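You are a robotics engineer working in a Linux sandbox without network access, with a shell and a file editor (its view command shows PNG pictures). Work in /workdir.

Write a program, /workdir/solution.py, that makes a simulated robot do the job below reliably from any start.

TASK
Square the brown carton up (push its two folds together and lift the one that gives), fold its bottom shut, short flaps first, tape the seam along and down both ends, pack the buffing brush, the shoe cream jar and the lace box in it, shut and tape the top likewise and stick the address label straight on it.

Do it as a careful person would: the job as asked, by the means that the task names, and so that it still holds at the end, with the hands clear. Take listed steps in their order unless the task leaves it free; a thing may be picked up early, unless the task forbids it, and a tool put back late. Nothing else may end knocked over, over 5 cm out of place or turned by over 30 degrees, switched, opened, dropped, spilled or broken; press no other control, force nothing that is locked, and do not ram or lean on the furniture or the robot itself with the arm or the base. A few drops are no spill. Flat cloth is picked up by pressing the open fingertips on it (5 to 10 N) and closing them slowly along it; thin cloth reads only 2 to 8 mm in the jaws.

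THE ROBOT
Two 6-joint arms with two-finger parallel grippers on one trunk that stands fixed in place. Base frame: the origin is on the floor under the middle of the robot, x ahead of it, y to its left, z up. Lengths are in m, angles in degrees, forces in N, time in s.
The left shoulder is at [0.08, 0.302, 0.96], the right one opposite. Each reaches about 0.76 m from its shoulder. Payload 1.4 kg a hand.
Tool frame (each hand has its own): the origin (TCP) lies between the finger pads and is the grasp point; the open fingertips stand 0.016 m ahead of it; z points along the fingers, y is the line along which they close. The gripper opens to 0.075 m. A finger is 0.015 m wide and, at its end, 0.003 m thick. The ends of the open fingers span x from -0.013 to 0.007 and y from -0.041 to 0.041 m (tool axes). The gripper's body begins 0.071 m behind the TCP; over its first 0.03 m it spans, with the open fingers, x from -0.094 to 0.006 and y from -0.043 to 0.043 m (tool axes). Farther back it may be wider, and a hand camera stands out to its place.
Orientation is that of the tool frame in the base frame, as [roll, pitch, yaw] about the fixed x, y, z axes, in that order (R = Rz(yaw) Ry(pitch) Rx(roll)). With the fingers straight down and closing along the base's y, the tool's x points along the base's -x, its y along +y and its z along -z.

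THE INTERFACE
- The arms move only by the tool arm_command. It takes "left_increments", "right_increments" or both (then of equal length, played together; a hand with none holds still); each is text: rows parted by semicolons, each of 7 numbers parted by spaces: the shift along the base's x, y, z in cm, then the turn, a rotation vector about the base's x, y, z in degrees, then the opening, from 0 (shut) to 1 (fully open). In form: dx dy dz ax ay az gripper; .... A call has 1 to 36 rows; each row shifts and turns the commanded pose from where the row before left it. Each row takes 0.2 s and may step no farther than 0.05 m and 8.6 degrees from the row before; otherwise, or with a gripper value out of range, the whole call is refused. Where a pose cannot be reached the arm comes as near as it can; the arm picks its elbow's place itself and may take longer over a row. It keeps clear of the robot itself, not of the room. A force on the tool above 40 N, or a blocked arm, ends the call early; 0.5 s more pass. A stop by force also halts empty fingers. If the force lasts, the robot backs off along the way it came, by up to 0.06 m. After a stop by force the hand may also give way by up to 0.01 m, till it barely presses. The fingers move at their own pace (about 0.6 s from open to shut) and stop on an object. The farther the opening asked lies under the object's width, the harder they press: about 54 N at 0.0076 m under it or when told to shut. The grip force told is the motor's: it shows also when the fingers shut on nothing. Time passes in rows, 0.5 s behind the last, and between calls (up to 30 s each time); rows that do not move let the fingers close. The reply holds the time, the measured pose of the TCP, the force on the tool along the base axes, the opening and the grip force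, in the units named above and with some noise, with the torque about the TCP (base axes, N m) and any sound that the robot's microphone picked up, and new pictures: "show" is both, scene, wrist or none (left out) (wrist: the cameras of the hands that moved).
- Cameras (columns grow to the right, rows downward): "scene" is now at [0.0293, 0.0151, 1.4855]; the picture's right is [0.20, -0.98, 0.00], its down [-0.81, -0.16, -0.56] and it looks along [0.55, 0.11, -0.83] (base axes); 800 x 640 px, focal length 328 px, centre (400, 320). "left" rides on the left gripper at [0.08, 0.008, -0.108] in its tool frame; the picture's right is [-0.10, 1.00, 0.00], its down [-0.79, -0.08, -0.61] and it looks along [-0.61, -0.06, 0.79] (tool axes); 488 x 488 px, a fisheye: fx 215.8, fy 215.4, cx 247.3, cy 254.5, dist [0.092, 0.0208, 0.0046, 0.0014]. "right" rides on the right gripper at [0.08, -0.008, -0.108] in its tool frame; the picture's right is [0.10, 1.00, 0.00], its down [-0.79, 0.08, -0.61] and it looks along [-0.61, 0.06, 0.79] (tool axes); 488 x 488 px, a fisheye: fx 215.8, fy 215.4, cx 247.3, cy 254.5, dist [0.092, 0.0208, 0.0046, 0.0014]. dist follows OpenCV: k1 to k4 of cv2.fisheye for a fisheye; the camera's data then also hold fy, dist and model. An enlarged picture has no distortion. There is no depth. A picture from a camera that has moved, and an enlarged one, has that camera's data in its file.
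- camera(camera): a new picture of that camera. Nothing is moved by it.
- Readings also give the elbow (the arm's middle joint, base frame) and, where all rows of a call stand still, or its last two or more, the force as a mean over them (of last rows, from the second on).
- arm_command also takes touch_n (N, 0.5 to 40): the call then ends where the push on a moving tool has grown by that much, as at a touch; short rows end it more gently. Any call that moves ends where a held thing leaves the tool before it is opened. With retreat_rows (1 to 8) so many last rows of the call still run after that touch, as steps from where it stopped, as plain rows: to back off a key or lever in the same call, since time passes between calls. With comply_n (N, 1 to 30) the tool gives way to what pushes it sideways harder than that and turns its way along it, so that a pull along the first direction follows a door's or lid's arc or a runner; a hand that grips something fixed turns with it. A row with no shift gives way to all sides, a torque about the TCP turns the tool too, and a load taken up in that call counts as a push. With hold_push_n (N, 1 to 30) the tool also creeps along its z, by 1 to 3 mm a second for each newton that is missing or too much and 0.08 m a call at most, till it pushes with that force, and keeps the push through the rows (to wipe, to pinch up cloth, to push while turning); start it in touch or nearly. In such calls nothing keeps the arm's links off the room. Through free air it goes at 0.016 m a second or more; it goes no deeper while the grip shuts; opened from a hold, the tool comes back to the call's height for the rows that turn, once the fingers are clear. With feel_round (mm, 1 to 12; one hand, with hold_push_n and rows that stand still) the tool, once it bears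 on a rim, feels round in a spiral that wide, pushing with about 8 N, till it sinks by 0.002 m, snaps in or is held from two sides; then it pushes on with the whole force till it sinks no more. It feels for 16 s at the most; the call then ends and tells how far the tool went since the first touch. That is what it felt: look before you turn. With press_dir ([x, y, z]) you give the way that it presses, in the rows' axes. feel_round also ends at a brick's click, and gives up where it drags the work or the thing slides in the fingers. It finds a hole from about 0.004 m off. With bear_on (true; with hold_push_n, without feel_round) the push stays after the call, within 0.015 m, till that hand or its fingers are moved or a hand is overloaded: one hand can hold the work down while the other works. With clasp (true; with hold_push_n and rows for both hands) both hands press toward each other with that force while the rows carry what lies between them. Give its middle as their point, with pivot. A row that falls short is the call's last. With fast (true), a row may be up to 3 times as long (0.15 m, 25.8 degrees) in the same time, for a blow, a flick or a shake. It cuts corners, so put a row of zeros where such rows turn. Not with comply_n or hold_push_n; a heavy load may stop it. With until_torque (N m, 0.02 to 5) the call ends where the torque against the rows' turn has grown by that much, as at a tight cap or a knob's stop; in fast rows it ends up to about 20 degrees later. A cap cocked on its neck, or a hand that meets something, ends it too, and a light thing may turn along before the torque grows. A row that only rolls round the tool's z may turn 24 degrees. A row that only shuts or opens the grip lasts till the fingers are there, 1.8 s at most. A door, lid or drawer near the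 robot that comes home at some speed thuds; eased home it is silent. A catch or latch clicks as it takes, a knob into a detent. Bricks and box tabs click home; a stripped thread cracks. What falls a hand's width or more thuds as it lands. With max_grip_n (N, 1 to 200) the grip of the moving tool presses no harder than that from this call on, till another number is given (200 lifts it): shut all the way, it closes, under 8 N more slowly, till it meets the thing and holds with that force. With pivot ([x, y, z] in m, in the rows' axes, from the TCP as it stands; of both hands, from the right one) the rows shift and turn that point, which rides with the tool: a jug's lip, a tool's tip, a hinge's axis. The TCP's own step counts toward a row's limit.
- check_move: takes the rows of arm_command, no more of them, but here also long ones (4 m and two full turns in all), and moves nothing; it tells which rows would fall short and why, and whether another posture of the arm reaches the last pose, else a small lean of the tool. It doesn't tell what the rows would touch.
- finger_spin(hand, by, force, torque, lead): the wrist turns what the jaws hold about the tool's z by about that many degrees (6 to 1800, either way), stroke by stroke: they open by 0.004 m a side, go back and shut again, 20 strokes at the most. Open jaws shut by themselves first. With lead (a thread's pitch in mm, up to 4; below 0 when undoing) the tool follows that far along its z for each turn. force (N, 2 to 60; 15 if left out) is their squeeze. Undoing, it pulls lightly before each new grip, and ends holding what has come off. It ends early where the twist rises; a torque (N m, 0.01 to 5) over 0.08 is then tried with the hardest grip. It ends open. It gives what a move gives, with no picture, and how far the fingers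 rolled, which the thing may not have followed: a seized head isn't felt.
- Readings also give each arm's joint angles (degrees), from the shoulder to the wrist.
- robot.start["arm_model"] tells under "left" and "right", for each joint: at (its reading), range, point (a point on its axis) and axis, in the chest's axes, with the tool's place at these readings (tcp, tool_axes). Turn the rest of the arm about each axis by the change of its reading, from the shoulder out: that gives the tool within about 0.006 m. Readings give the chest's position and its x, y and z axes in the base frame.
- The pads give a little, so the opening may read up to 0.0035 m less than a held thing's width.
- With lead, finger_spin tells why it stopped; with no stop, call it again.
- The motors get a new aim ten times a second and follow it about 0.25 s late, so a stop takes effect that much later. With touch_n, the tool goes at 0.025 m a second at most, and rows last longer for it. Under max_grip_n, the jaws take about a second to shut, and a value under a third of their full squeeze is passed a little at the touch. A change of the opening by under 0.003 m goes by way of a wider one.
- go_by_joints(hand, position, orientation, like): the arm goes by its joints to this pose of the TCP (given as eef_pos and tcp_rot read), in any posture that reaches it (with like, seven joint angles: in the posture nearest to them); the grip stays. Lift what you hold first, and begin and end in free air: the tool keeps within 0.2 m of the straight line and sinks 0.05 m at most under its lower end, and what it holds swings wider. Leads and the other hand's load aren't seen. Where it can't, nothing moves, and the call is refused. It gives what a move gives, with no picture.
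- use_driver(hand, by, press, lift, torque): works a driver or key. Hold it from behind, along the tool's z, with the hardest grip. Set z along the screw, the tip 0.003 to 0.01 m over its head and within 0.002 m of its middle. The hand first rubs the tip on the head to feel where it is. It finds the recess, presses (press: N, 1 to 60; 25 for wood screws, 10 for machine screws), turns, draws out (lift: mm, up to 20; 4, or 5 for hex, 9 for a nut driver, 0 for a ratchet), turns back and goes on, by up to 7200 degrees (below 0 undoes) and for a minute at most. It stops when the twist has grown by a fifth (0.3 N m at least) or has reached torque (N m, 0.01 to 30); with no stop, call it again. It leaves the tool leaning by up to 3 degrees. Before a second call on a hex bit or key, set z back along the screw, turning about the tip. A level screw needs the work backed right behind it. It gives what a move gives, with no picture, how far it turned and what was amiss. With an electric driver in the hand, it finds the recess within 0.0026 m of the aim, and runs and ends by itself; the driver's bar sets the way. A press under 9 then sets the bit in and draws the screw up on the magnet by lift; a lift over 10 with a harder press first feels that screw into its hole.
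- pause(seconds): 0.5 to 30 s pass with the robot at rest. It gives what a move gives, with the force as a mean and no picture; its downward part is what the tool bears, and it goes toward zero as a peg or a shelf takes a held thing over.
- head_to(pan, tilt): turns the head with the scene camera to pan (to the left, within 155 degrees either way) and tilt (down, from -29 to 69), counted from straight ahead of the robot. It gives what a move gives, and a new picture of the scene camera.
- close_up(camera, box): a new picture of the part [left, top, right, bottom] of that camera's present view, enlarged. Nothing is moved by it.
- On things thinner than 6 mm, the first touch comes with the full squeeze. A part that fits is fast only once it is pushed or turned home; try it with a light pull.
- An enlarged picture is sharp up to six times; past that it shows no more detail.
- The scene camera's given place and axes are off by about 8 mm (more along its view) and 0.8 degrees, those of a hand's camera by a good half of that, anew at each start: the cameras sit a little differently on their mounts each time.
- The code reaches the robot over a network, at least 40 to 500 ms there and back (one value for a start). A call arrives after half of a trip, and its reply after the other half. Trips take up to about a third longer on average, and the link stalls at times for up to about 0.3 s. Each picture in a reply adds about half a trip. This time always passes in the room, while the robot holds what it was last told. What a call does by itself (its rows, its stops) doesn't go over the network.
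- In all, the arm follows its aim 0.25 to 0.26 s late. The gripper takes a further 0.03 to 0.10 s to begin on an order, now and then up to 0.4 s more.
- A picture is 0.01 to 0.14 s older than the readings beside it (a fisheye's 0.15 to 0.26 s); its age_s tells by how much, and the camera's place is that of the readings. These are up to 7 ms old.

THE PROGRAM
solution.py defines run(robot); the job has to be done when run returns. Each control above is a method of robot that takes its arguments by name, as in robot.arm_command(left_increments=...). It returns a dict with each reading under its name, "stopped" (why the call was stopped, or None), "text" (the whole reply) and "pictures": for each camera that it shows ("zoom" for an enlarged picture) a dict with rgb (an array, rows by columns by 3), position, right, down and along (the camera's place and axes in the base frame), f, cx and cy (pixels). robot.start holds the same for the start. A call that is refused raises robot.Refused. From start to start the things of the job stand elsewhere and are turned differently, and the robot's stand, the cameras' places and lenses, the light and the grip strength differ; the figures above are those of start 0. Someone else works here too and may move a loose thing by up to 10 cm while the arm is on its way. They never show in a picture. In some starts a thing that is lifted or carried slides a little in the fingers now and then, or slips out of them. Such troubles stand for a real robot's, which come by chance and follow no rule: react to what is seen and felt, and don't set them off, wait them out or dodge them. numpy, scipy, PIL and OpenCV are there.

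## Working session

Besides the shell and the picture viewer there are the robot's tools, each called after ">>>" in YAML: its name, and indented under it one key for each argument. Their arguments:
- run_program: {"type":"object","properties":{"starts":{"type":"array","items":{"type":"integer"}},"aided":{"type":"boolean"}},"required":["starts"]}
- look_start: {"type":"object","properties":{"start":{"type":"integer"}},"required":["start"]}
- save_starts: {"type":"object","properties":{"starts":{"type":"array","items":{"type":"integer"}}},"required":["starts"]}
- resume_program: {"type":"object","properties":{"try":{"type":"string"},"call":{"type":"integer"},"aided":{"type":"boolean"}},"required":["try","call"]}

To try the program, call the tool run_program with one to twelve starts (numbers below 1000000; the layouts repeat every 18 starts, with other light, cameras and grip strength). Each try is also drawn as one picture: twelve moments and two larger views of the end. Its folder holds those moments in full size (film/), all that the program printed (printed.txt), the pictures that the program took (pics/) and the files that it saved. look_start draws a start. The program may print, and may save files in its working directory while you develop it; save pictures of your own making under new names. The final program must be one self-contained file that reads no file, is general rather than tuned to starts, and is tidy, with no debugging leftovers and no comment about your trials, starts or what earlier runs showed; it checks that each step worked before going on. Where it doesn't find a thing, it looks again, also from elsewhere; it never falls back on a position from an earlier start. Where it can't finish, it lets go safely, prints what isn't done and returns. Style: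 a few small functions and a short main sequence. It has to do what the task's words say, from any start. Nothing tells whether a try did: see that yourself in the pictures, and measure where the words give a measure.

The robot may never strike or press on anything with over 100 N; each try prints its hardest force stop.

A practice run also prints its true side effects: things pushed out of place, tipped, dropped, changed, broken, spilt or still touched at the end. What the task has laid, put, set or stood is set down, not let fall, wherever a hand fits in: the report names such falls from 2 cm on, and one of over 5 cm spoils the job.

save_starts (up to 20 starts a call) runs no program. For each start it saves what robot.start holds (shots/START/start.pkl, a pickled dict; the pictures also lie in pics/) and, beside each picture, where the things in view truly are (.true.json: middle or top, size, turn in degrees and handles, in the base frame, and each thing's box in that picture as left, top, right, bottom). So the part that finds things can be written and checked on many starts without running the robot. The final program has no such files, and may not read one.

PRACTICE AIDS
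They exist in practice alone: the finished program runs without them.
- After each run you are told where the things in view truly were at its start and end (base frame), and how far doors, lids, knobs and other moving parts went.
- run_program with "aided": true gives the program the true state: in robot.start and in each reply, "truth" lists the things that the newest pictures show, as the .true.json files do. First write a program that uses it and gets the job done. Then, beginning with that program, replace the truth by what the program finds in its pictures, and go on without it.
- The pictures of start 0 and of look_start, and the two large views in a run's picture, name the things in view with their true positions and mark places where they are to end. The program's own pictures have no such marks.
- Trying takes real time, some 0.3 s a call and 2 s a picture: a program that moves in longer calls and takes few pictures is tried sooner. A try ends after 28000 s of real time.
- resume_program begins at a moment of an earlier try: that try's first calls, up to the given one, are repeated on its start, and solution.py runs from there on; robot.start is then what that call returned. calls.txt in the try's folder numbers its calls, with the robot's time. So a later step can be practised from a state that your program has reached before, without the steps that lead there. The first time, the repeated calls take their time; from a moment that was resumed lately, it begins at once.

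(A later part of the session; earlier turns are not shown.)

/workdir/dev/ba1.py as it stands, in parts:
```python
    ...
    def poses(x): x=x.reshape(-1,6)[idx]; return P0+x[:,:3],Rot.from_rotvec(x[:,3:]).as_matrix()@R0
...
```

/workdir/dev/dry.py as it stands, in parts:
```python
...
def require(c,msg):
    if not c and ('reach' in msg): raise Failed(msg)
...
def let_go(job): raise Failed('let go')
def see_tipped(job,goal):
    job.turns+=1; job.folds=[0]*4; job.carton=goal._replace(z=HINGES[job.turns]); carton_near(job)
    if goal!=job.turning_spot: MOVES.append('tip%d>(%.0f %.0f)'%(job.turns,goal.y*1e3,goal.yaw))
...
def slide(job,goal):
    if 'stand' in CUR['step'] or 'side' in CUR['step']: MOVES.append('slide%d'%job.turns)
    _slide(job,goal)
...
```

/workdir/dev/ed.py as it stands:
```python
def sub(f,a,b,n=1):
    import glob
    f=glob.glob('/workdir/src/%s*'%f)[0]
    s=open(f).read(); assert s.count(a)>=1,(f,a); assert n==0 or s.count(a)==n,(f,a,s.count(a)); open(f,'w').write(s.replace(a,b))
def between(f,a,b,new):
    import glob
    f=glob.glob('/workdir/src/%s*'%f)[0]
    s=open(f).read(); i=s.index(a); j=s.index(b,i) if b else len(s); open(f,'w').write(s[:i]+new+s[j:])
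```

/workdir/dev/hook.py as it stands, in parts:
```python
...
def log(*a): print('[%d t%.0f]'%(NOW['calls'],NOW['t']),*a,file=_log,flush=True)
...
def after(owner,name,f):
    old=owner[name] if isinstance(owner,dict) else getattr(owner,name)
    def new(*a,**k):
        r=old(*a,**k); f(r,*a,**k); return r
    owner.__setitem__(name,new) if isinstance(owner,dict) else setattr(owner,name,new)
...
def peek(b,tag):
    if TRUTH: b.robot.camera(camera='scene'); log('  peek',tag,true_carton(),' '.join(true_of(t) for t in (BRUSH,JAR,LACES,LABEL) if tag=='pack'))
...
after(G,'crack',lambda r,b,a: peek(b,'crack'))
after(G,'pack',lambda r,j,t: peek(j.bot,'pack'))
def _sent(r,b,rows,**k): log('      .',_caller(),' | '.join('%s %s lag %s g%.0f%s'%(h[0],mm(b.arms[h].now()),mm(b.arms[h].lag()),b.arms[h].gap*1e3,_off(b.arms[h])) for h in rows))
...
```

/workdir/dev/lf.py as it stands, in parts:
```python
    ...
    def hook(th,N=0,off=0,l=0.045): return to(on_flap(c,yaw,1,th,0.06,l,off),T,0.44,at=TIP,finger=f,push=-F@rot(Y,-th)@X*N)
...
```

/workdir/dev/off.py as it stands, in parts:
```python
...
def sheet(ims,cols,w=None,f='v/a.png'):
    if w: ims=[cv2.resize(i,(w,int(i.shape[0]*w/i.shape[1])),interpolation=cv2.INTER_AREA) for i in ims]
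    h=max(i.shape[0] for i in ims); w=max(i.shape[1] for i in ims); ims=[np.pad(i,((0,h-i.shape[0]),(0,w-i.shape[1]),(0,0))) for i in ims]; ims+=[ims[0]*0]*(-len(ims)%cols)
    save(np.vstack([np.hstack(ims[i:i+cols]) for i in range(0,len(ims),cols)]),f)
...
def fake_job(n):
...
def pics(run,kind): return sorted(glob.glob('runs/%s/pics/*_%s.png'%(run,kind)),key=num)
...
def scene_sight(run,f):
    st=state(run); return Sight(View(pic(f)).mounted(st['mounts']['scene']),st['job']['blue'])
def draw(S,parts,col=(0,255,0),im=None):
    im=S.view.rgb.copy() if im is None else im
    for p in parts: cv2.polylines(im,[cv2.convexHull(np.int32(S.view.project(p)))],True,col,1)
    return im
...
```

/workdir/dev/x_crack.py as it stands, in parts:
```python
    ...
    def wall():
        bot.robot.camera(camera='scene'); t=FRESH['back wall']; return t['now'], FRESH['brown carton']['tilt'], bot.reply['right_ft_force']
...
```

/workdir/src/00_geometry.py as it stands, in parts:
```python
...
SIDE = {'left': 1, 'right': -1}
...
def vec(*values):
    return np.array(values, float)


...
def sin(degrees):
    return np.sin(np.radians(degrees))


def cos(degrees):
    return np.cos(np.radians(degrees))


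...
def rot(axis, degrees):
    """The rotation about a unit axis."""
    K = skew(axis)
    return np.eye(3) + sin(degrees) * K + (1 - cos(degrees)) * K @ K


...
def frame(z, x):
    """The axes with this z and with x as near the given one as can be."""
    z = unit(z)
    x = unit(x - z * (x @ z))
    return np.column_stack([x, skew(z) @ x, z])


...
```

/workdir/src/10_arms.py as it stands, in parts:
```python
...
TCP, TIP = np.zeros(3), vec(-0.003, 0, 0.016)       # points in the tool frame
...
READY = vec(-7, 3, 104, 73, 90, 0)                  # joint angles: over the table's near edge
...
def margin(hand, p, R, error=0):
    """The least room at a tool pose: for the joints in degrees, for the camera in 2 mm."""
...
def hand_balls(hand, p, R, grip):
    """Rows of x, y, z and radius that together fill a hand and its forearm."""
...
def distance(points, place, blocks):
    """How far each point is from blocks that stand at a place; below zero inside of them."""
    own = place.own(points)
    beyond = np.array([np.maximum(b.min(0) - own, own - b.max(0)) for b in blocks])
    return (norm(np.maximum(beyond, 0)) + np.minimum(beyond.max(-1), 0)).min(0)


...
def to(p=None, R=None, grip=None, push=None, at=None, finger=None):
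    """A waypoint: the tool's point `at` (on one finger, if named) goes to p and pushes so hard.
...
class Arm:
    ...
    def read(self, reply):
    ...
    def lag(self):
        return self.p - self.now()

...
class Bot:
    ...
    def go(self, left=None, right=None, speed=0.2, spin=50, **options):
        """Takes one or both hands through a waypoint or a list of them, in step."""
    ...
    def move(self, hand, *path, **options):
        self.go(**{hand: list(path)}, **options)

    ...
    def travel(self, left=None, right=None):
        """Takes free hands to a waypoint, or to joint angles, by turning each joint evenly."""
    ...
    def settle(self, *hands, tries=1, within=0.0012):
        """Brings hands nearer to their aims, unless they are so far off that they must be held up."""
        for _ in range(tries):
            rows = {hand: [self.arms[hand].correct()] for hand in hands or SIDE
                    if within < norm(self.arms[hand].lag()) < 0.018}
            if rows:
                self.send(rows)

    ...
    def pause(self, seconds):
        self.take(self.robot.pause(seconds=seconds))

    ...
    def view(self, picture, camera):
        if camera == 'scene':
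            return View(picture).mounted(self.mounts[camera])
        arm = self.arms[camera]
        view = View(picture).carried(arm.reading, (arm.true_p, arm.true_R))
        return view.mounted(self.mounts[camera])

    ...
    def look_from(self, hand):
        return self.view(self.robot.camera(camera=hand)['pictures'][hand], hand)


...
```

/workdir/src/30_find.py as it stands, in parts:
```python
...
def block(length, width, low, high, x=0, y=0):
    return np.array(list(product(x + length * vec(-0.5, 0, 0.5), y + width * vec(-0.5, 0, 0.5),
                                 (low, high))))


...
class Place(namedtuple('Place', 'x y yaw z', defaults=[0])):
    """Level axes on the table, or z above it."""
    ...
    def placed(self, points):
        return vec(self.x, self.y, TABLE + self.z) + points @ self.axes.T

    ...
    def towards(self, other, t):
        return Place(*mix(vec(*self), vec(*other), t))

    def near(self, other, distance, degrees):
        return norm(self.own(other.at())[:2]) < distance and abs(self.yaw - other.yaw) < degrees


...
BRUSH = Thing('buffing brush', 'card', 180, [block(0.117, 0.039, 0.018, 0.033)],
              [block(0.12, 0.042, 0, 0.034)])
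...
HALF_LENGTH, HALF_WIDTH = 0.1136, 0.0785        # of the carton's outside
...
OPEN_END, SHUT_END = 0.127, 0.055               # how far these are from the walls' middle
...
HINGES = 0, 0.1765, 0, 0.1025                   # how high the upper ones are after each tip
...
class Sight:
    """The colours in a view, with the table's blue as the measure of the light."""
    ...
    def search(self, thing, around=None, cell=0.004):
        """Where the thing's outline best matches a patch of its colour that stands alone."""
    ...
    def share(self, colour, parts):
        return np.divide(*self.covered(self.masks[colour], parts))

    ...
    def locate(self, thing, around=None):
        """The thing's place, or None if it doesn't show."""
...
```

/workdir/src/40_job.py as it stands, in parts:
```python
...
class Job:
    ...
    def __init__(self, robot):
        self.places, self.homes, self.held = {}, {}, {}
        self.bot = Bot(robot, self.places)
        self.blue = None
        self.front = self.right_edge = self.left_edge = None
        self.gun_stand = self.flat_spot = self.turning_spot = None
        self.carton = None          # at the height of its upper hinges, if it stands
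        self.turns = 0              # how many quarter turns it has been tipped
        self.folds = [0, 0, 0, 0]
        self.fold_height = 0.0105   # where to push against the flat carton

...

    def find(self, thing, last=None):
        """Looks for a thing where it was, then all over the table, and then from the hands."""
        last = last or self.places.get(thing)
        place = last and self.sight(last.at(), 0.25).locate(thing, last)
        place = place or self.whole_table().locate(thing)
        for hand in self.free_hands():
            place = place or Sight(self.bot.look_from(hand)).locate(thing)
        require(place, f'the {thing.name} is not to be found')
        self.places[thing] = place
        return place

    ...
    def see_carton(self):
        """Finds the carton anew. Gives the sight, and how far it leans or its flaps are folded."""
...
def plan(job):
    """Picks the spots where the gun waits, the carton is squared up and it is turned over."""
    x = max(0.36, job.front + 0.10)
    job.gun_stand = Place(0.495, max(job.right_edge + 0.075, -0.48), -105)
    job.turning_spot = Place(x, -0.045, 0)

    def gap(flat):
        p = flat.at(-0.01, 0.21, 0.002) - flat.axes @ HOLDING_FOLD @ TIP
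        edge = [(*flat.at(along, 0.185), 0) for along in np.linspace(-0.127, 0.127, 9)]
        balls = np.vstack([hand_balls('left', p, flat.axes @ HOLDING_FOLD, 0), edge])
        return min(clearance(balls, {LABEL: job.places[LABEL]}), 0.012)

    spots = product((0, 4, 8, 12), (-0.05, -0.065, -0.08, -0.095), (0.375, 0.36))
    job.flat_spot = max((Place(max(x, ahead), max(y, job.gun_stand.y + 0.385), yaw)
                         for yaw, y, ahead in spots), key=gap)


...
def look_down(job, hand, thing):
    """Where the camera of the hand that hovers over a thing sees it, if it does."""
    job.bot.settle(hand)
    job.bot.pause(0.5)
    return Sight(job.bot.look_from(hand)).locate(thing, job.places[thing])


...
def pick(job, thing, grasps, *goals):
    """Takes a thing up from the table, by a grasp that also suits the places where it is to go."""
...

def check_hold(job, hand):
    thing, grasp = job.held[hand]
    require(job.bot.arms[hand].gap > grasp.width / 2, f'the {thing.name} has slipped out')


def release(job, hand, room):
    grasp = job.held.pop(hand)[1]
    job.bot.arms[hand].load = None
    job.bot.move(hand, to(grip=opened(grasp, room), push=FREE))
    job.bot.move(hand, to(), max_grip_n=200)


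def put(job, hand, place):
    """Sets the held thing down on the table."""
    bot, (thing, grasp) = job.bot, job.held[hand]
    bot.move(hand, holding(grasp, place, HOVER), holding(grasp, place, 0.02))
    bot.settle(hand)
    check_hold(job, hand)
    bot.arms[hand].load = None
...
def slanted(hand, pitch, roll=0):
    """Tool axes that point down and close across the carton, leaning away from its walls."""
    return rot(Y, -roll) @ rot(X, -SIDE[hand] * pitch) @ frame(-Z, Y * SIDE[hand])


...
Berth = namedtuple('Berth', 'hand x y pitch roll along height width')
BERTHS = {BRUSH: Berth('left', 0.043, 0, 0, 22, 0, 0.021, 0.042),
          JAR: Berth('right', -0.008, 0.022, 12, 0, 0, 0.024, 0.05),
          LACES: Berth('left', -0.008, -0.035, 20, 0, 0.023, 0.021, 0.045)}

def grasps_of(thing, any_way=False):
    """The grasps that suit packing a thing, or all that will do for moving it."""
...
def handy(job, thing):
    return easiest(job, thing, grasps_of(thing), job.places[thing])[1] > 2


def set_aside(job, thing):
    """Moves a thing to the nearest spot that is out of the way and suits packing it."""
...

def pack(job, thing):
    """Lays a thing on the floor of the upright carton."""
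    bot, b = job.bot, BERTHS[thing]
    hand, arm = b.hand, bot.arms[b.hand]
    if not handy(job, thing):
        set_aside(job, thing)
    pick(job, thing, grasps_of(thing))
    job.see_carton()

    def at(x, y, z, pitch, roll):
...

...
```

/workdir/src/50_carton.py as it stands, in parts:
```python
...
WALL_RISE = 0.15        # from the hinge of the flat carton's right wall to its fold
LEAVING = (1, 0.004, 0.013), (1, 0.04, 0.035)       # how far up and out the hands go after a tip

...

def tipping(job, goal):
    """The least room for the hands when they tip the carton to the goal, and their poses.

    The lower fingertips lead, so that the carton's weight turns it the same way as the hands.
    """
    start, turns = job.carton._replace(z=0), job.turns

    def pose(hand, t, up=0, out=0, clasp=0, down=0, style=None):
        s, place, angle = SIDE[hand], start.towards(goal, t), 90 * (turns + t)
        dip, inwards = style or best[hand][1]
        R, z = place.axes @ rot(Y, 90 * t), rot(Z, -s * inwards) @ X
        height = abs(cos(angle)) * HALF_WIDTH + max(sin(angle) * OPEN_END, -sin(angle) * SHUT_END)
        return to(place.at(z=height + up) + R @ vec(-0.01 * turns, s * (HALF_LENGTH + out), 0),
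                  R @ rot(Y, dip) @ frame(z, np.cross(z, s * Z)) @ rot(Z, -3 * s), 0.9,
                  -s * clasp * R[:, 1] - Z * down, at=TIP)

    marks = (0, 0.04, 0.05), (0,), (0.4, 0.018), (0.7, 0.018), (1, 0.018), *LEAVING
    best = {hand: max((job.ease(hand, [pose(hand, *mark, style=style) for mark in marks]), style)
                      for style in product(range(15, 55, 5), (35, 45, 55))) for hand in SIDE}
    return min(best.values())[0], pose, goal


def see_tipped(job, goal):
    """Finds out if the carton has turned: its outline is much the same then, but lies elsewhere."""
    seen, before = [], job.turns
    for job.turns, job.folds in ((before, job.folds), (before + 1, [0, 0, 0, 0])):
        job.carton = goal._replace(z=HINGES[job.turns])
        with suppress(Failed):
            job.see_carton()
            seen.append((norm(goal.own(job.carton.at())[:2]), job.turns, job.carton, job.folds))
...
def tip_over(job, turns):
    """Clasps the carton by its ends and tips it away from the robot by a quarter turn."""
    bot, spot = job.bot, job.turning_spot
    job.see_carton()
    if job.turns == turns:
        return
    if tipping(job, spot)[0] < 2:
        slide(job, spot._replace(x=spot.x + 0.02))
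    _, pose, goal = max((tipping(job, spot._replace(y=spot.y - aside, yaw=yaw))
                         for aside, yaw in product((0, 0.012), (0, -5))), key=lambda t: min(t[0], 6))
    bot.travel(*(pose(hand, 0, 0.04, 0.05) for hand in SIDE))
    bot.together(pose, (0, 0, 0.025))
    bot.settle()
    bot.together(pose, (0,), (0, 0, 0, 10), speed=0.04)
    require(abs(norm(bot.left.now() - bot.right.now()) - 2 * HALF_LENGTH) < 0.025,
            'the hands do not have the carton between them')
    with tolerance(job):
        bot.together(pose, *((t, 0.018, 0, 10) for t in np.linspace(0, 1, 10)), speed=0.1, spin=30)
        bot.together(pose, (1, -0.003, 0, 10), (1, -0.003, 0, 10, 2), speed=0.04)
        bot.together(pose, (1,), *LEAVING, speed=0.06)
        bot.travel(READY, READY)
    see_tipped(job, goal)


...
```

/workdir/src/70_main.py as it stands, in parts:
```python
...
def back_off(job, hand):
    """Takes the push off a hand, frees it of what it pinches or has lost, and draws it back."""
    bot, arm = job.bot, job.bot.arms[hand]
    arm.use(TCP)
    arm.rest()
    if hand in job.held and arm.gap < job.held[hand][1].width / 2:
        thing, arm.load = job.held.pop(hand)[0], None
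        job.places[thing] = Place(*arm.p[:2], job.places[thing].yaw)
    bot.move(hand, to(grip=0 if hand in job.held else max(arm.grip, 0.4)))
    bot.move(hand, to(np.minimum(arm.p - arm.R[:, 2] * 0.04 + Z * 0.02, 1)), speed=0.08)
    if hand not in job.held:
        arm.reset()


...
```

```bash
cd /workdir && for r in 0 5 9 13 1; do echo "=== $r"; awk '/== 13/{p=1} /== 16/{p=0} p' runs/080_start$r/log.txt | grep  "carton (\|1359\|1363\|1364\|peek\|limit" | sed 's/Kb:90//; s/[lrf]b:90 //g' | cut -c1-150; done
```

```text
=== 0
[364 t605]   carton (451 -112 45) [90. 90. 90. 90.] 0.95 0.021 spill 0.00 true (452 -109 45) z866 tilt 90  Kw:92 lw:88 rw:88
[371 t622]   carton (393 -46 2) [90. 90. 90. 90.] 0.96 0.009 spill 0.00 true (397 -45 2) z866 tilt 90  lw:88 rw:88
[372 t622]   carton (394 -46 2) [90. 90. 90. 90.] 0.96 0.009 spill 0.00 true (397 -45 2) z866 tilt 90  lw:88 rw:88
[376 t632]       . tip_over:1359 l 384 71 865 lag -4 -3 2 g67 | r 390 -165 865 lag -3 5 2 g67
[377 t636]       . tip_over:1363 l 397 69 850 lag -5 -0 -4 g67 | r 390 -165 837 lag 2 6 9 g67
[378 t636]   peek turned true (401 -52 -2) z909 tilt 175  Kw:92 lw:88 rw:88 
[379 t638]       . tip_over:1364 l 396 73 827 lag -4 -4 -1 g67 | r 393 -161 832 lag -1 2 -6 g67
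[382 t645]   carton (354 -45 -1) [90. 90. 90. 90.] 0.90 0.045 spill 0.00 true (401 -44 -1) z895 tilt 180  lw:88 rw:88
[383 t645]   carton (394 -57 -1) [10.] 0.91 0.019 spill 0.00 true (401 -44 -1) z895 tilt 180  lw:88 rw:88
[384 t645]   carton (394 -45 -1) [2.] 0.91 0.023 spill 0.00 true (401 -44 -1) z895 tilt 180  lw:88 rw:88
[388 t656]       . tip_over:1359 l 385 73 815 lag -9 -4 4 g67 | r 374 -164 816 lag -2 6 3 g67
[389 t660]       . tip_over:1363 l 404 74 825 lag -3 -6 8 g67 | r 379 -161 828 lag 3 3 5 g67
[390 t660]   peek turned true (398 -41 -7) z792 tilt 84  Kw:92 lw:88 rt:3 rw:88 
[391 t662]       . tip_over:1364 l 407 74 814 lag -5 -6 -2 g67 | r 377 -160 817 lag 5 2 -5 g67
[394 t669]   carton (441 -55 -7) [5.] 0.93 0.025 spill -0.00 true (403 -41 -8) z792 tilt 90  Kw:92 lw:88 rw:88
[395 t669]   carton (399 -46 -8) [0. 0. 3. 1.] 0.96 0.011 spill 0.00 true (403 -41 -8) z792 tilt 90  Kw:92 lw:88 rw:88
=== 5
[367 t665]   carton (456 -123 48) [90. 90. 90. 90.] 0.97 0.014 spill 0.00 true (456 -121 48) z866 tilt 90  lw:88 rw:88
[374 t683]   carton (443 -50 -0) [90. 90. 90. 90.] 0.97 0.004 spill 0.00 true (446 -50 0) z866 tilt 90  lw:88 rw:88
[375 t683]   carton (442 -50 -0) [90. 90. 90. 90.] 0.97 0.004 spill -0.00 true (446 -50 0) z866 tilt 90  lw:88 rw:88
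[379 t695]       . tip_over:1359 l 440 69 868 lag -7 -6 -1 g67 | r 433 -170 865 lag -2 6 2 g67
[380 t700]       . tip_over:1363 l 438 74 839 lag 2 -5 8 g67 | r 441 -165 839 lag -1 7 7 g67
[381 t700]   peek turned true (446 -45 2) z903 tilt 178  Kw:92 lw:88 rw:88 
[382 t702]       . tip_over:1364 l 439 73 828 lag 1 -5 -2 g67 | r 440 -164 833 lag -0 5 -7 g67
[385 t710]   carton (394 -46 2) [90. 90. 90. 90.] 0.92 0.033 spill 0.00 true (445 -43 1) z895 tilt 180  Kw:92 lw:88 rw:88
[386 t710]   carton (440 -45 2) [2.] 0.93 0.013 spill 0.00 true (445 -43 1) z895 tilt 180  Kw:92 lw:88 rw:88
[387 t710]   carton (440 -45 2) [2.] 0.93 0.013 spill 0.00 true (445 -43 1) z895 tilt 180  Kw:92 lw:88 rw:88
[391 t721]       . tip_over:1359 l 423 77 811 lag -7 -9 8 g67 | r 425 -164 818 lag -2 5 1 g67
[392 t726]       . tip_over:1363 l 441 77 828 lag -1 -9 5 g67 | r 439 -163 826 lag 1 4 7 g67
[393 t726]   peek turned true (448 -41 -3) z792 tilt 84  Kw:92 lw:88 rw:88 
[394 t728]       . tip_over:1364 l 442 76 817 lag -2 -8 -5 g67 | r 441 -162 817 lag -1 4 -5 g67
[397 t736]   carton (496 -49 -2) [0.] 0.95 0.016 spill 0.00 true (454 -41 -3) z792 tilt 90  Kw:92 lw:88 rw:88
[398 t736]   carton (451 -48 -2) [ 0.  0.  2. -1.] 0.97 0.011 spill 0.00 true (454 -41 -3) z792 tilt 90  Kw:92 lw:88 rw:88
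=== 9
[386 t678]   carton (460 -123 50) [90. 90. 90. 90.] 0.97 0.015 spill 0.06 true (459 -116 49) z866 tilt 90  lw:88 rw:88
[393 t698]   carton (360 -46 0) [90. 90. 90. 90.] 0.97 0.010 spill 0.00 true (364 -41 1) z866 tilt 90  Kw:92 lw:88 rw:88
[394 t698]   carton (360 -46 0) [90. 90. 90. 90.] 0.97 0.010 spill 0.00 true (364 -41 1) z866 tilt 90  Kw:92 lw:88 rw:88
[398 t709]       . tip_over:1359 l 357 75 861 lag -7 -7 6 g67 | r 352 -163 864 lag -1 4 3 g67
[399 t714]       . tip_over:1363 l 374 77 823 lag -4 -8 23 g67 | r 355 -158 852 lag -4 0 -5 g68
[400 t714]   peek turned true (386 -38 -5) z902 tilt 156  Kw:92 lw:88 rw:88 
[401 t716]       . tip_over:1364 l 373 77 798 lag -3 -9 28 g67 | r 355 -158 830 lag -5 -1 -4 g68
[404 t723]   carton (314 -40 -0) [90. 90. 90. 90.] 0.92 0.042 spill 0.00 true (363 -34 0) z895 tilt 180  lw:87 rw:87
[405 t723]   carton (356 -45 0) [6.] 0.94 0.017 spill 0.00 true (363 -34 0) z895 tilt 180  lw:87 rw:87
[406 t723]   carton (356 -36 0) [-1.] 0.93 0.021 spill 0.00 true (363 -34 0) z895 tilt 180  lw:87 rw:87
[409 t732]   !! limit right [ -5.  44. 169. -88.  40.  90.] 337 -162 818
[410 t734]       . tip_over:1359 l 337 86 806 lag -3 -8 12 g67 | r 327 -153 804 lag 10 3 15 g67
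[411 t738]       . tip_over:1363 l 363 75 818 lag -3 -7 15 g67 | r 376 -163 827 lag -16 5 6 g67
[412 t738]   peek turned true (489 -45 -4) z835 tilt 107  Kw:93 lt:9 lw:87 rt:6 rw:87 
[413 t740]       . tip_over:1364 l 364 77 789 lag -4 -8 23 g67 | r 376 -161 824 lag -16 2 -12 g68
[416 t748]   carton (462 -54 -5) [2.] 0.94 0.028 spill -0.00 true (422 -40 -7) z792 tilt 90 Kw:93 lw:87 rw:87
[417 t748]   carton (417 -49 -7) [1. 1. 4. 0.] 0.97 0.012 spill 0.00 true (422 -40 -7) z792 tilt 90 Kw:93 lw:87 rw:87
=== 13
[361 t653]   carton (455 -118 48) [90. 90. 90. 90.] 0.97 0.012 spill 0.03 true (455 -114 48) z866 tilt 90  lb:92 lw:88 rw:88
[368 t673]   carton (362 -47 1) [90. 90. 90. 90.] 0.97 0.008 spill 0.00 true (367 -46 1) z866 tilt 90  Kw:92 lb:92 lw:88 rw:88
[369 t673]   carton (362 -47 1) [90. 90. 90. 90.] 0.97 0.008 spill -0.00 true (367 -46 1) z866 tilt 90  Kw:92 lb:92 lw:88 rw:88
[373 t683]       . tip_over:1359 l 354 76 856 lag -4 -9 11 g68 | r 355 -165 862 lag -2 4 5 g67
[374 t688]       . tip_over:1363 l 355 76 836 lag 5 -8 11 g68 | r 356 -162 853 lag 4 3 -7 g67
[375 t688]   peek turned true (378 -43 0) z903 tilt 159  Kw:92 lw:88 rw:88 
[376 t690]       . tip_over:1364 l 357 77 813 lag 3 -9 12 g68 | r 356 -160 832 lag 4 1 -7 g67
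[379 t698]   carton (316 -44 -1) [90. 90. 90. 90.] 0.93 0.040 spill 0.00 true (365 -42 0) z895 tilt 180  lw:88 rw:88
[380 t698]   carton (358 -45 0) [2.] 0.94 0.020 spill 0.00 true (365 -42 0) z895 tilt 180  lw:88 rw:88
[381 t698]   carton (358 -45 0) [3.] 0.94 0.019 spill 0.00 true (365 -42 0) z895 tilt 180  lw:88 rw:88
[382 t698]   carton (358 -45 0) [3.] 0.94 0.019 spill 0.00 true (365 -42 0) z895 tilt 180  lw:88 rw:88
[389 t714]   carton (388 -45 -0) [2.] 0.94 0.021 spill 0.00 true (394 -43 -1) z895 tilt 180  lw:88 rw:88
[393 t724]       . tip_over:1359 l 368 78 804 lag 1 -10 15 g68 | r 363 -159 814 lag 4 1 4 g67
[394 t728]       . tip_over:1363 l 358 71 836 lag 2 -2 -3 g68 | r 363 -165 827 lag -3 6 6 g67
[395 t728]   peek turned true (385 -46 -5) z802 tilt 93  Kw:92 lt:15 lw:88 rt:3 rw:88 
[396 t730]       . tip_over:1364 l 361 68 832 lag -1 1 -20 g69 | r 361 -165 818 lag -1 6 -6 g67
[399 t738]   carton (421 -57 -4) [1.] 0.94 0.025 spill 0.01 true (383 -47 -6) z792 tilt 90  Kw:92 lt:4 lw:88 rw:88
[400 t738]   carton (376 -53 -6) [ 1. -1.  4.  2.] 0.96 0.011 spill 0.00 true (383 -47 -6) z792 tilt 90  Kw:92 lt:4 lw:88 rw:88
=== 1
[408 t645]   carton (458 -120 47) [90. 90. 90. 90.] 0.97 0.014 spill 0.06 true (458 -117 47) z866 tilt 90  lw:88 rb:91 rw:88
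[415 t664]   carton (362 -49 2) [90. 90. 90. 90.] 0.97 0.008 spill 0.00 true (366 -48 2) z866 tilt 90  lw:88 rb:91 rw:88
[416 t664]   carton (362 -49 2) [90. 90. 90. 90.] 0.97 0.008 spill 0.00 true (366 -48 2) z866 tilt 90  lw:88 rb:91 rw:88
[420 t674]       . tip_over:1359 l 355 73 857 lag -7 -8 10 g68 | r 362 -168 866 lag -7 5 1 g68
[421 t678]       . tip_over:1363 l 374 80 841 lag -4 -12 5 g68 | r 353 -159 846 lag -3 1 0 g68
[422 t678]   peek turned true (383 -42 -6) z904 tilt 165  Kw:92 lw:88 rw:88 
[423 t680]       . tip_over:1364 l 374 81 814 lag -4 -12 11 g68 | r 357 -157 830 lag -7 -1 -4 g68
[426 t686]   carton (324 -38 -6) [90. 90. 90. 90.] 0.93 0.039 spill 0.00 true (374 -40 -5) z895 tilt 180  Kw:92 lw:88 rw:88
[427 t686]   carton (367 -45 -4) [4.] 0.95 0.016 spill 0.00 true (374 -40 -5) z895 tilt 180  Kw:92 lw:88 rw:88
[428 t686]   carton (367 -45 -4) [4.] 0.95 0.016 spill 0.00 true (374 -40 -5) z895 tilt 180  Kw:92 lw:88 rw:88
[432 t696]       . tip_over:1359 l 364 82 807 lag -9 -12 12 g68 | r 339 -159 817 lag -0 2 2 g68
[433 t701]       . tip_over:1363 l 372 80 827 lag -2 -12 6 g68 | r 350 -161 820 lag -0 2 13 g68
[434 t701]   peek turned true (373 -38 -8) z796 tilt 88  Kw:92 lw:88 rt:4 rw:88 
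[435 t702]       . tip_over:1364 l 369 81 814 lag 1 -12 -2 g68 | r 352 -159 815 lag -2 1 -3 g69
[438 t709]   carton (413 -49 -5) [1.] 0.94 0.030 spill 0.00 true (374 -39 -7) z792 tilt 90  Kw:92 lw:88 rw:88
[439 t709]   carton (368 -45 -6) [ 2. -1.  3. -1.] 0.97 0.011 spill 0.00 true (374 -39 -7) z792 tilt 90  Kw:92 lw:88 rw:88
```

```bash
cd /workdir && cp -r src src_080 && python3 - <<'E'
exec(open('/workdir/dev/ed.py').read())
between('40','def pack(job, thing):',None,'''def in_carton(job, hand, x, y, z, pitch, roll, grip=None, at=TCP):
    carton = job.carton._replace(z=z)
    return to(carton.at(x, y), carton.axes @ slanted(hand, pitch, roll), grip, at=at)


def lower(job, thing):
    """Brings the held thing down to its berth, or to beside it if something is in the way."""
    bot, b = job.bot, BERTHS[thing]
    floor = 0.0077 + b.height + 0.004 * (b.roll > 0)
    for x in b.x - vec(0, 0.008, 0.016):
        bot.move(b.hand, in_carton(job, b.hand, x, b.y, floor + 0.04, b.pitch, b.roll), speed=0.08)
        bot.settle(b.hand)
        bot.move(b.hand, in_carton(job, b.hand, x, b.y, floor - 0.003, b.pitch, b.roll), speed=0.04)
        short = -bot.arms[b.hand].lag()[2]
        if short < 0.015:
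            break
    require(short < 0.035, f'the {thing.name} does not get down to the floor')


def push_brush_back(job):
    """Makes room for the other things by pushing the brush against the far wall."""
    job.bot.go(to(job.bot.left.p + Z * 0.04), speed=0.1)
    job.bot.go([in_carton(job, 'left', x, 0, z, 15, 12, 0, TIP) for x, z in (
        (0.01, 0.07), (0, 0.055), (0, 0.026), (0.033, 0.026), (0.02, 0.03), (0.02, 0.07))], speed=0.06)


def pack(job, thing):
    """Lays a thing on the floor of the upright carton."""
    bot, b = job.bot, BERTHS[thing]
    hand, arm = b.hand, bot.arms[b.hand]
    if thing not in job.places:
        return
    if not handy(job, thing):
        set_aside(job, thing)
    pick(job, thing, grasps_of(thing))
    job.see_carton()
    way = [in_carton(job, hand, -0.01, 0, 0.225, b.pitch + 18, 22),
           in_carton(job, hand, 0.4 * b.x, 0.5 * b.y, 0.16, b.pitch + 6, 10 + 0.3 * b.roll),
           in_carton(job, hand, 0.8 * b.x, b.y, 0.11, b.pitch, 0.7 * b.roll)]
    beside = to(vec(0.36, 0.24 * SIDE[hand], 0.97), way[0]['R'])
    bot.travel(**{hand: beside})
    bot.move(hand, way[0])
    try:
        bot.settle(hand)
        check_hold(job, hand)
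        bot.move(hand, *way[1:], speed=0.08)
        lower(job, thing)
        del job.places[thing]
        release(job, hand, 0.008)
        if thing is BRUSH:
            push_brush_back(job)
    finally:
        if lost(job, hand):
            del job.places[thing]
        above = [waypoint for waypoint in way if waypoint['p'][2] > arm.true_p[2]]
        bot.move(hand, to(arm.p + Z * 0.02), *above[::-1], beside, speed=0.1)
    bot.travel(**{hand: READY})
''')
between('40','def check_hold(job, hand):','def release','''def check_hold(job, hand):
    thing, grasp = job.held[hand]
    require(job.bot.arms[hand].gap > grasp.width / 2, f'the {thing.name} has slipped out')


def lost(job, hand):
    """The thing that has slipped out of the hand, if one has. It is taken to lie under the hand."""
    arm = job.bot.arms[hand]
    if hand in job.held:
        job.bot.pause(1)
        if arm.gap < job.held[hand][1].width / 2:
            thing, arm.load = job.held.pop(hand)[0], None
            job.places[thing] = Place(*arm.true_p[:2], job.places[thing].yaw)
            return thing
    return None


''')
between('70',"    if hand in job.held and arm.gap <","    bot.move(hand, to(grip=0 if","    lost(job, hand)\n")
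sub('70',"    bot.move(hand, to(grip=0 if hand in job.held else max(arm.grip, 0.4)))\n","    if hand not in job.held:\n        bot.move(hand, to(grip=max(arm.grip, 0.4)), max_grip_n=200)\n")
sub('40',"""    return Sight(job.bot.look_from(hand)).locate(thing, job.places[thing])
""","""    return job.seen_from(hand, thing, job.places[thing])
""")
sub('40',"""            place = place or Sight(self.bot.look_from(hand)).locate(thing)
""","""            place = place or self.seen_from(hand, thing)
""")
sub('40',"""    def find(self, thing, last=None):""","""    def seen_from(self, hand, thing, around=None):
        with suppress(Failed):
            return Sight(self.bot.look_from(hand)).locate(thing, around)
        return None

    def find(self, thing, last=None):""")
sub('40',"self.gun_stand = self.flat_spot = self.turning_spot = None","self.gun_stand = self.flat_spot = self.turning_spot = self.packing_spot = None")
sub('40',"    job.turning_spot = Place(x, -0.045, 0)\n","    job.turning_spot = Place(x, -0.045, -3)\n    job.packing_spot = Place(max(0.36, job.front + 0.06), -0.045, -3)\n")
sub('40',"JAR: Berth('right', -0.008,","JAR: Berth('right', -0.012,"); sub('40',"LACES: Berth('left', -0.008,","LACES: Berth('left', -0.012,")
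# tipping
between('50','def tipping(job, goal):','def see_tipped','''def tipping(job, goal):
    """The least room for the hands when they tip the carton to the goal, and their poses.

    The lower fingertips press harder, so that the carton's weight turns it the same way as the hands.
    """
    start, turns = job.carton._replace(z=0), job.turns

    def pose(hand, t, up=0, out=0, clasp=0, down=0, style=None):
        s, place, angle = SIDE[hand], start.towards(goal, t), 90 * (turns + t)
        dip, inwards = style or best[hand][1]
        R, z = place.axes @ rot(Y, 90 * t), rot(Z, -s * inwards) @ X
        tool, lower = R @ rot(Y, dip) @ frame(z, np.cross(z, s * Z)), Y * s * 0.014
        height = abs(cos(angle)) * HALF_WIDTH + max(sin(angle) * OPEN_END, -sin(angle) * SHUT_END)
        p = place.at(z=height + up) + R @ vec(-0.01 * turns, s * (HALF_LENGTH + 0.003 + out), 0)
        return to(p + tool @ lower, tool, 0.9, -s * clasp * R[:, 1] - Z * down, at=TIP + lower)

    marks = (0, 0.04, 0.05), (0,), (0.4, AIRBORNE), (0.7, AIRBORNE), (1, AIRBORNE), *LEAVING
    best = {hand: max((job.ease(hand, [pose(hand, *mark, style=style) for mark in marks]), style)
                      for style in product(range(15, 55, 5), (35, 45, 55))) for hand in SIDE}
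    return min(best.values())[0], pose, goal


def easiest_tipping(job, spot):
    goals = (spot._replace(y=spot.y + aside, yaw=spot.yaw + turn)
             for aside, turn in product((0, 0.015, -0.012), (0, -4)))
    return max((tipping(job, goal) for goal in goals), key=lambda t: min(t[0], 7))


''')
between('50',"    bot, spot = job.bot, job.turning_spot\n","    bot.travel(*(pose(hand, 0, 0.04","""    bot, spot = job.bot, job.packing_spot if turns == 3 else job.turning_spot
    job.see_carton()
    if job.turns == turns:
        return
    ease, pose, goal = easiest_tipping(job, spot)
    if ease < 5 and not job.carton.near(job.turning_spot, 0.012, 3):
        slide(job, job.turning_spot)
        ease, pose, goal = easiest_tipping(job, spot)
""")
sub('50',"((t, 0.018, 0, 10) for t","((t, AIRBORNE, 0, 10) for t")
sub('50',"LEAVING = (1,","AIRBORNE = 0.03         # how high the carton is lifted while it is tipped\nLEAVING = (1,")
sub('50',"- 2 * HALF_LENGTH) < 0.025,","- 2 * HALF_LENGTH) < 0.028,")
E
sed -i 's/    after(G,.pack.,.*$//' dev/hook.py; python3 - <<'E'
s=open('/workdir/dev/hook.py').read()
s=s.replace("after(G,'pack',lambda r,j,t: peek(j.bot,'pack'))","after(G,'lower',lambda r,j,t: peek(j.bot,'pack'))")
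open('/workdir/dev/hook.py','w').write(s)
E
cat > /tmp/a.py <<'E'
exec(open('/workdir/dev/off.py').read())
H=0.1025+0.0765
walls=[block(0.004,0.227,0,H,s*0.0767) for s in(1,-1)]+[block(0.157,0.004,0,H,0,s*0.112) for s in(1,-1)]
job=fake_job(1)
for cx in (0.36,0.40):
 c=job.carton=Place(cx,-0.045,-5)
 for pitch,roll in ((15,12),(20,12),(25,10),(20,6)):
  out=[]
  for x,z in ((0,0.026),(0.033,0.026)):
    w=in_carton(job,'left',x,0,z,pitch,roll,0,TIP); p=w['p']-w['R']@TIP; B=hand_balls('left',p,w['R'],0)
    out.append(([round((distance(B[:,:3],c,[k])-B[:,3]).min()*1e3) for k in walls],round(margin('left',p,w['R']))))
  print(cx,pitch,roll,out)
E
python3 /tmp/a.py; cat dev/dry.py | sed -n 1,110p
```

```text
0.36 15 12 [([38, 1, -22, 39], 65), ([16, 30, -22, 41], 61)]
0.36 20 12 [([40, 1, -14, 54], 71), ([18, 30, -14, 54], 67)]
0.36 25 10 [([35, 6, -6, 62], 70), ([14, 36, -6, 62], 69)]
0.36 20 6 [([23, 17, -14, 54], 63), ([7, 49, -14, 54], 59)]
0.4 15 12 [([35, 1, -22, 41], 61), ([15, 30, -22, 43], 56)]
0.4 20 12 [([37, 1, -14, 54], 67), ([17, 30, -14, 54], 62)]
0.4 25 10 [([32, 6, -6, 62], 68), ([14, 36, -6, 62], 65)]
0.4 20 6 [([21, 17, -14, 54], 58), ([7, 49, -14, 54], 53)]
# kinematic dry run of all layouts: margins and clearances
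exec(open('/workdir/dev/off.py').read())
import inspect
G=globals(); REC={}; CUR=dict(job=None,step='')
class FakeRobot:
    Refused=Exception
def where():
    names=[(f.function,f.lineno) for f in inspect.stack(0) if f.filename.startswith('src/') and f.filename[4:6] in('40','50','60','70')]
    return '%s:%d'%names[0]+('<'+names[1][0] if len(names)>1 else '')
def note(kind,val,limit,txt=''):
    if val<limit:
        k=(CUR['step'],kind,where()); 
        if val<REC.get(k,(99,))[0]: REC[k]=(val,txt)
def fread(a,reply):
    pass
_cmd=Arm.command
def fcmd(a):
    r=_cmd(a); job=CUR['job']; p=a.p-a.R@a.point(); a.true_p,a.true_R,a.true_q=p,a.R,a.q; a.gap=a.grip*OPENING
    held=job.held.get(a.hand)
    if held: a.gap=held[1].width
    note('give '+a.hand[0],1000*(0.11-norm(r[0]-p)),0)
    q=a.q; m=np.minimum(q-LIMITS[:,0],LIMITS[:,1]-q); note('limit '+a.hand[0],m.min(),1.5,'J%d'%(m.argmin()+1)); note('straight '+a.hand[0],q[2]-14,8)
    balls=hand_balls(a.hand,p,a.R,max(a.grip,a.gap/OPENING)); a.balls=balls
    for t,pl in job.places.items():
        if t is FLAT or t is CUR.get('but') or t in [h[0] for h in job.held.values()]: continue
        d=distance(balls[:,:3],pl,t.bulk)-balls[:,3]; note('near %s %s'%(a.hand[0],t.name.split()[-1]),1000*d.min(),6,'b%d'%d.argmin())
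    o=job.bot.arms[OTHER[a.hand]]
    if hasattr(o,'balls'): note('hands',1000*(norm(balls[:,None,:3]-o.balls[None,:,:3])-balls[:,3,None]-o.balls[None,:,3]).min(),8)
    if job.carton is not None and job.turns%2:
        c=job.carton._replace(z=0); note('carton '+a.hand[0],1000*(distance(balls[8:,:3],c,[block(2*HALF_WIDTH,2*HALF_LENGTH,0,job.carton.z)])-balls[8:,3]).min(),3 if 'pack' not in CUR['step'] else -99)
    if job.carton is not None and where().startswith(('tip_over','slide','pack','tape','stick','square','pick','hover','take_label')) and any(f.function=='travel' for f in inspect.stack(0)):
        c=job.carton._replace(z=0); up=job.turns%2; top=(job.carton.z+FLAP*(job.folds[0]<80)) if up else 2*HALF_WIDTH
        note('travel '+a.hand[0],1000*(distance(balls[:,:3],c,[block(2*HALF_WIDTH if up else 0.254,2*HALF_LENGTH,0,top)])-balls[:,3]).min(),10)
    if held:
        th,g=held; R=a.R@g.R.T; pts=p+(np.vstack(th.bulk)-g.p)@R.T
        if th is GUN and job.carton and job.turns%2 and where().startswith(('tape','put','cut','hover','take')): note('gun-carton',1000*distance(pts,job.carton._replace(z=0),[block(2*HALF_WIDTH,2*HALF_LENGTH,0,job.carton.z)]).min(),30)
        for t,pl in job.places.items():
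            if t is not FLAT and t is not th: note('load %s-%s'%(th.name.split()[-1],t.name.split()[-1]),1000*distance(pts,pl,t.bulk).min(),3)
    return r
Arm.command=fcmd
Bot.send=lambda *a,**k: None; Bot.pause=lambda *a,**k: None; Bot.heard=lambda *a: False
def require(c,msg):
    if not c and ('reach' in msg): raise Failed(msg)
def carton_near(job):
    if job.carton is None: return
    parts=np.vstack(job.carton_parts((*job.carton[:3],*(job.folds if job.turns%2 else [0]))))
    for t,pl in job.places.items():
        if t is not FLAT and t not in [h[0] for h in job.held.values()]: note('carton-'+t.name.split()[-1],1000*distance(parts,pl,t.bulk).min(),12)
Job.see_carton=lambda j,*a,**k: (carton_near(j),(None,vec(0,0,0,0)))[1]
Job.find=lambda j,t,*a,**k: j.places[t]
Taper.see_gun=lambda t,**k: setattr(t,'ray',unit(vec(.6,-.3,-.7)))
def look_down(job,hand,thing): return job.places[thing]
def see_flat(job):
    f=job.places[FLAT]
    if CUR.get('dragged'):
        g=job.flat_spot; f=job.places[FLAT]=Place(g.x,g.y,f.yaw+np.clip(g.yaw-f.yaw,-25,25))
    CUR['dragged']=1; out=f.placed(np.array([(x,y,0.006) for x in np.linspace(-.127,.127,9) for y in np.linspace(-.185,.185,13)]))
    for t,pl in job.places.items():
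        if t is not FLAT: note('flat-'+t.name.split()[-1],1000*distance(out,pl,t.bulk).min(),5)
    return f
def wrapbut(name,which):
    old=G[name]
    def new(job,*a,**k):
        keep=CUR.get('but'); CUR['but']=which(job,*a); r=old(job,*a,**k); CUR['but']=keep; return r
    G[name]=new
wrapbut('pick',lambda j,t,*a:t); wrapbut('put',lambda j,h,*a:j.held[h][0]); wrapbut('take_label',lambda j:LABEL)
_put=put
def put(job,hand,place):
    if CUR['step'].startswith(('make room','lay the tape')): MOVES.append('%s>(%.0f %.0f %.0f)'%(job.held[hand][0].name.split()[-1],place.x*1e3,place.y*1e3,place.yaw))
    return _put(job,hand,place)
def fake_bot():
    b=Bot.__new__(Bot); b.arms={}
    for h in SIDE:
        p,R=tool_pose(h,READY); b.arms[h]=Arm(h,{h+'_eef_pos':p,h+'_tcp_rot':Rotation.from_matrix(R).as_euler('xyz',degrees=True),h+'_finger_gap':0.075,h+'_grip_force':0,h+'_joint angles':np.insert(READY,2,0)})
    b.left,b.right=b.arms.values(); return b
def crack(bot,along,_c=crack):
    bot.go(to(push=-Z*6-along*18),to(push=along*24)); bot.go(right=to(bot.right.p+Z*.05+along*.01)); return True
def take_folds(bot,carton,*a,_t=take_folds):
    with suppress(Failed): _t(bot,carton,*a)
    bot.go(right=to(carton.at(-0.01,-0.185,0.01)))
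def let_go(job): raise Failed('let go')
def see_tipped(job,goal):
    job.turns+=1; job.folds=[0]*4; job.carton=goal._replace(z=HINGES[job.turns]); carton_near(job)
    if goal!=job.turning_spot: MOVES.append('tip%d>(%.0f %.0f)'%(job.turns,goal.y*1e3,goal.yaw))
_slide=slide
def slide(job,goal):
    if 'stand' in CUR['step'] or 'side' in CUR['step']: MOVES.append('slide%d'%job.turns)
    _slide(job,goal)
args=sys.argv[1:]; first,last=(int(x) for x in args[0].split(':')) if args else (1,99)
ALL={}
for n in ([int(a) for a in args[1:]] or range(18)):
    job=fake_job(n); job.bot=fake_bot(); job.bot.places=job.places; CUR.update(job=job,dragged=0); REC.clear(); MOVES=[]; t0=time.time(); fail=''
    for i,(name,step,*a) in list(enumerate(STEPS))[1:last]:
        CUR['step']=name
        if i==first: REC.clear()
        try: step(job,*a)
        except Failed as e:
            import traceback; fail='FAILED %s %s %s'%(name,e,[(f.name,f.lineno) for f in traceback.extract_tb(e.__traceback__) if f.filename[4:6] in('40','50','60','70')]); break
    print(n,'flat %.0f %.0f'%(job.flat_spot.x*1e3,job.flat_spot.y*1e3),' '.join(MOVES),'%.0fs'%(time.time()-t0),fail)
    for k,v in REC.items(): ALL.setdefault(k,[]).append('%d:%.0f%s'%(n,*v))
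for k,v in ALL.items(): print(k,' '.join(v))
```

```bash
cd /workdir && sed -i "s/((15,12),(20,12),(25,10),(20,6))/((8,12),(10,10),(5,12),(12,8))/; s/in_carton(job,'left',x,0,z/in_carton(job,'left',x,-0.015,z/" /tmp/a.py && python3 /tmp/a.py
```

```text
0.36 8 12 [([35, 1, 6, 7], 54), ([11, 30, 6, 9], 50)]
0.36 10 10 [([30, 7, 2, 12], 54), ([9, 36, 2, 14], 50)]
0.36 5 12 [([33, 1, 12, 0], 50), ([7, 30, 12, 1], 46)]
0.36 12 8 [([26, 13, -2, 18], 54), ([8, 43, -2, 19], 50)]
0.4 8 12 [([32, 1, 6, 9], 50), ([9, 30, 6, 10], 43)]
0.4 10 10 [([28, 7, 2, 14], 50), ([8, 36, 2, 16], 42)]
0.4 5 12 [([30, 1, 12, 1], 46), ([6, 30, 12, 3], 38)]
0.4 12 8 [([23, 13, -2, 19], 49), ([7, 43, -2, 21], 42)]
```

```bash
cd /workdir && python3 - <<'E'
exec(open('/workdir/dev/ed.py').read())
sub('40',"in_carton(job, 'left', x, 0, z, 15, 12, 0, TIP)","in_carton(job, 'left', x, -0.015, z, 9, 10, 0, TIP)")
E
cat > /tmp/a.py <<'E'
exec(open('/workdir/dev/off.py').read())
import re
ims=[]
def zoom_at(run,call):
    calls=open('runs/%s/calls.txt'%run).read().split('\n'); n=sum(1 for c in calls[:call] if 'close_up' in c); return pics(run,'zoom')[n-1]
for r in (0,1,5,6,7,9,10,13):
    run='080_start%d'%r; L=open('runs/%s/log.txt'%run).read().split('\n')
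    for step in (13,25):
        i=[k for k,l in enumerate(L) if '== %d '%step in l]
        if not i: continue
        l=L[i[0]-1]; call=int(l[1:].split()[0]); c=[float(v) for v in re.search(r'carton \(([^)]*)\)',l)[1].split()]; lid=Place(c[0]/1e3,c[1]/1e3,c[2],HINGES[1 if step==13 else 3])
        S=scene_sight(run,zoom_at(run,call))
        parts=[lid.placed(block(0.02,0.05,0.004,0.004,0,y)) for y in(-0.08,-0.027,0.027,0.08)]+[lid.placed(block(0.02,0,-0.03,-0.005,0,HALF_LENGTH))]
        print(r,step,['%.2f'%S.share('tape',[p]) for p in parts]); 
        im=S.view.rgb.copy(); im[S.masks['tape']>0]=im[S.masks['tape']>0]//2+np.uint8([120,0,120]); ims.append(draw(S,parts,im=im)[120:520,150:650])
sheet(ims,4,380)
E
python3 /tmp/a.py
```

```text
0 13 ['1.00', '1.00', '1.00', '1.00', '0.16']
1 13 ['1.00', '1.00', '1.00', '1.00', '0.58']
1 25 ['1.00', '1.00', '1.00', '1.00', '0.00']
5 13 ['1.00', '1.00', '1.00', '1.00', '0.69']
6 13 ['1.00', '1.00', '1.00', '1.00', '0.04']
7 13 ['1.00', '1.00', '1.00', '1.00', '0.22']
7 25 ['1.00', '1.00', '1.00', '1.00', '0.03']
9 13 ['1.00', '1.00', '1.00', '1.00', '0.67']
10 13 ['1.00', '1.00', '1.00', '1.00', '0.65']
10 25 ['1.00', '1.00', '1.00', '1.00', '0.00']
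13 13 ['1.00', '1.00', '1.00', '1.00', '1.00']
```

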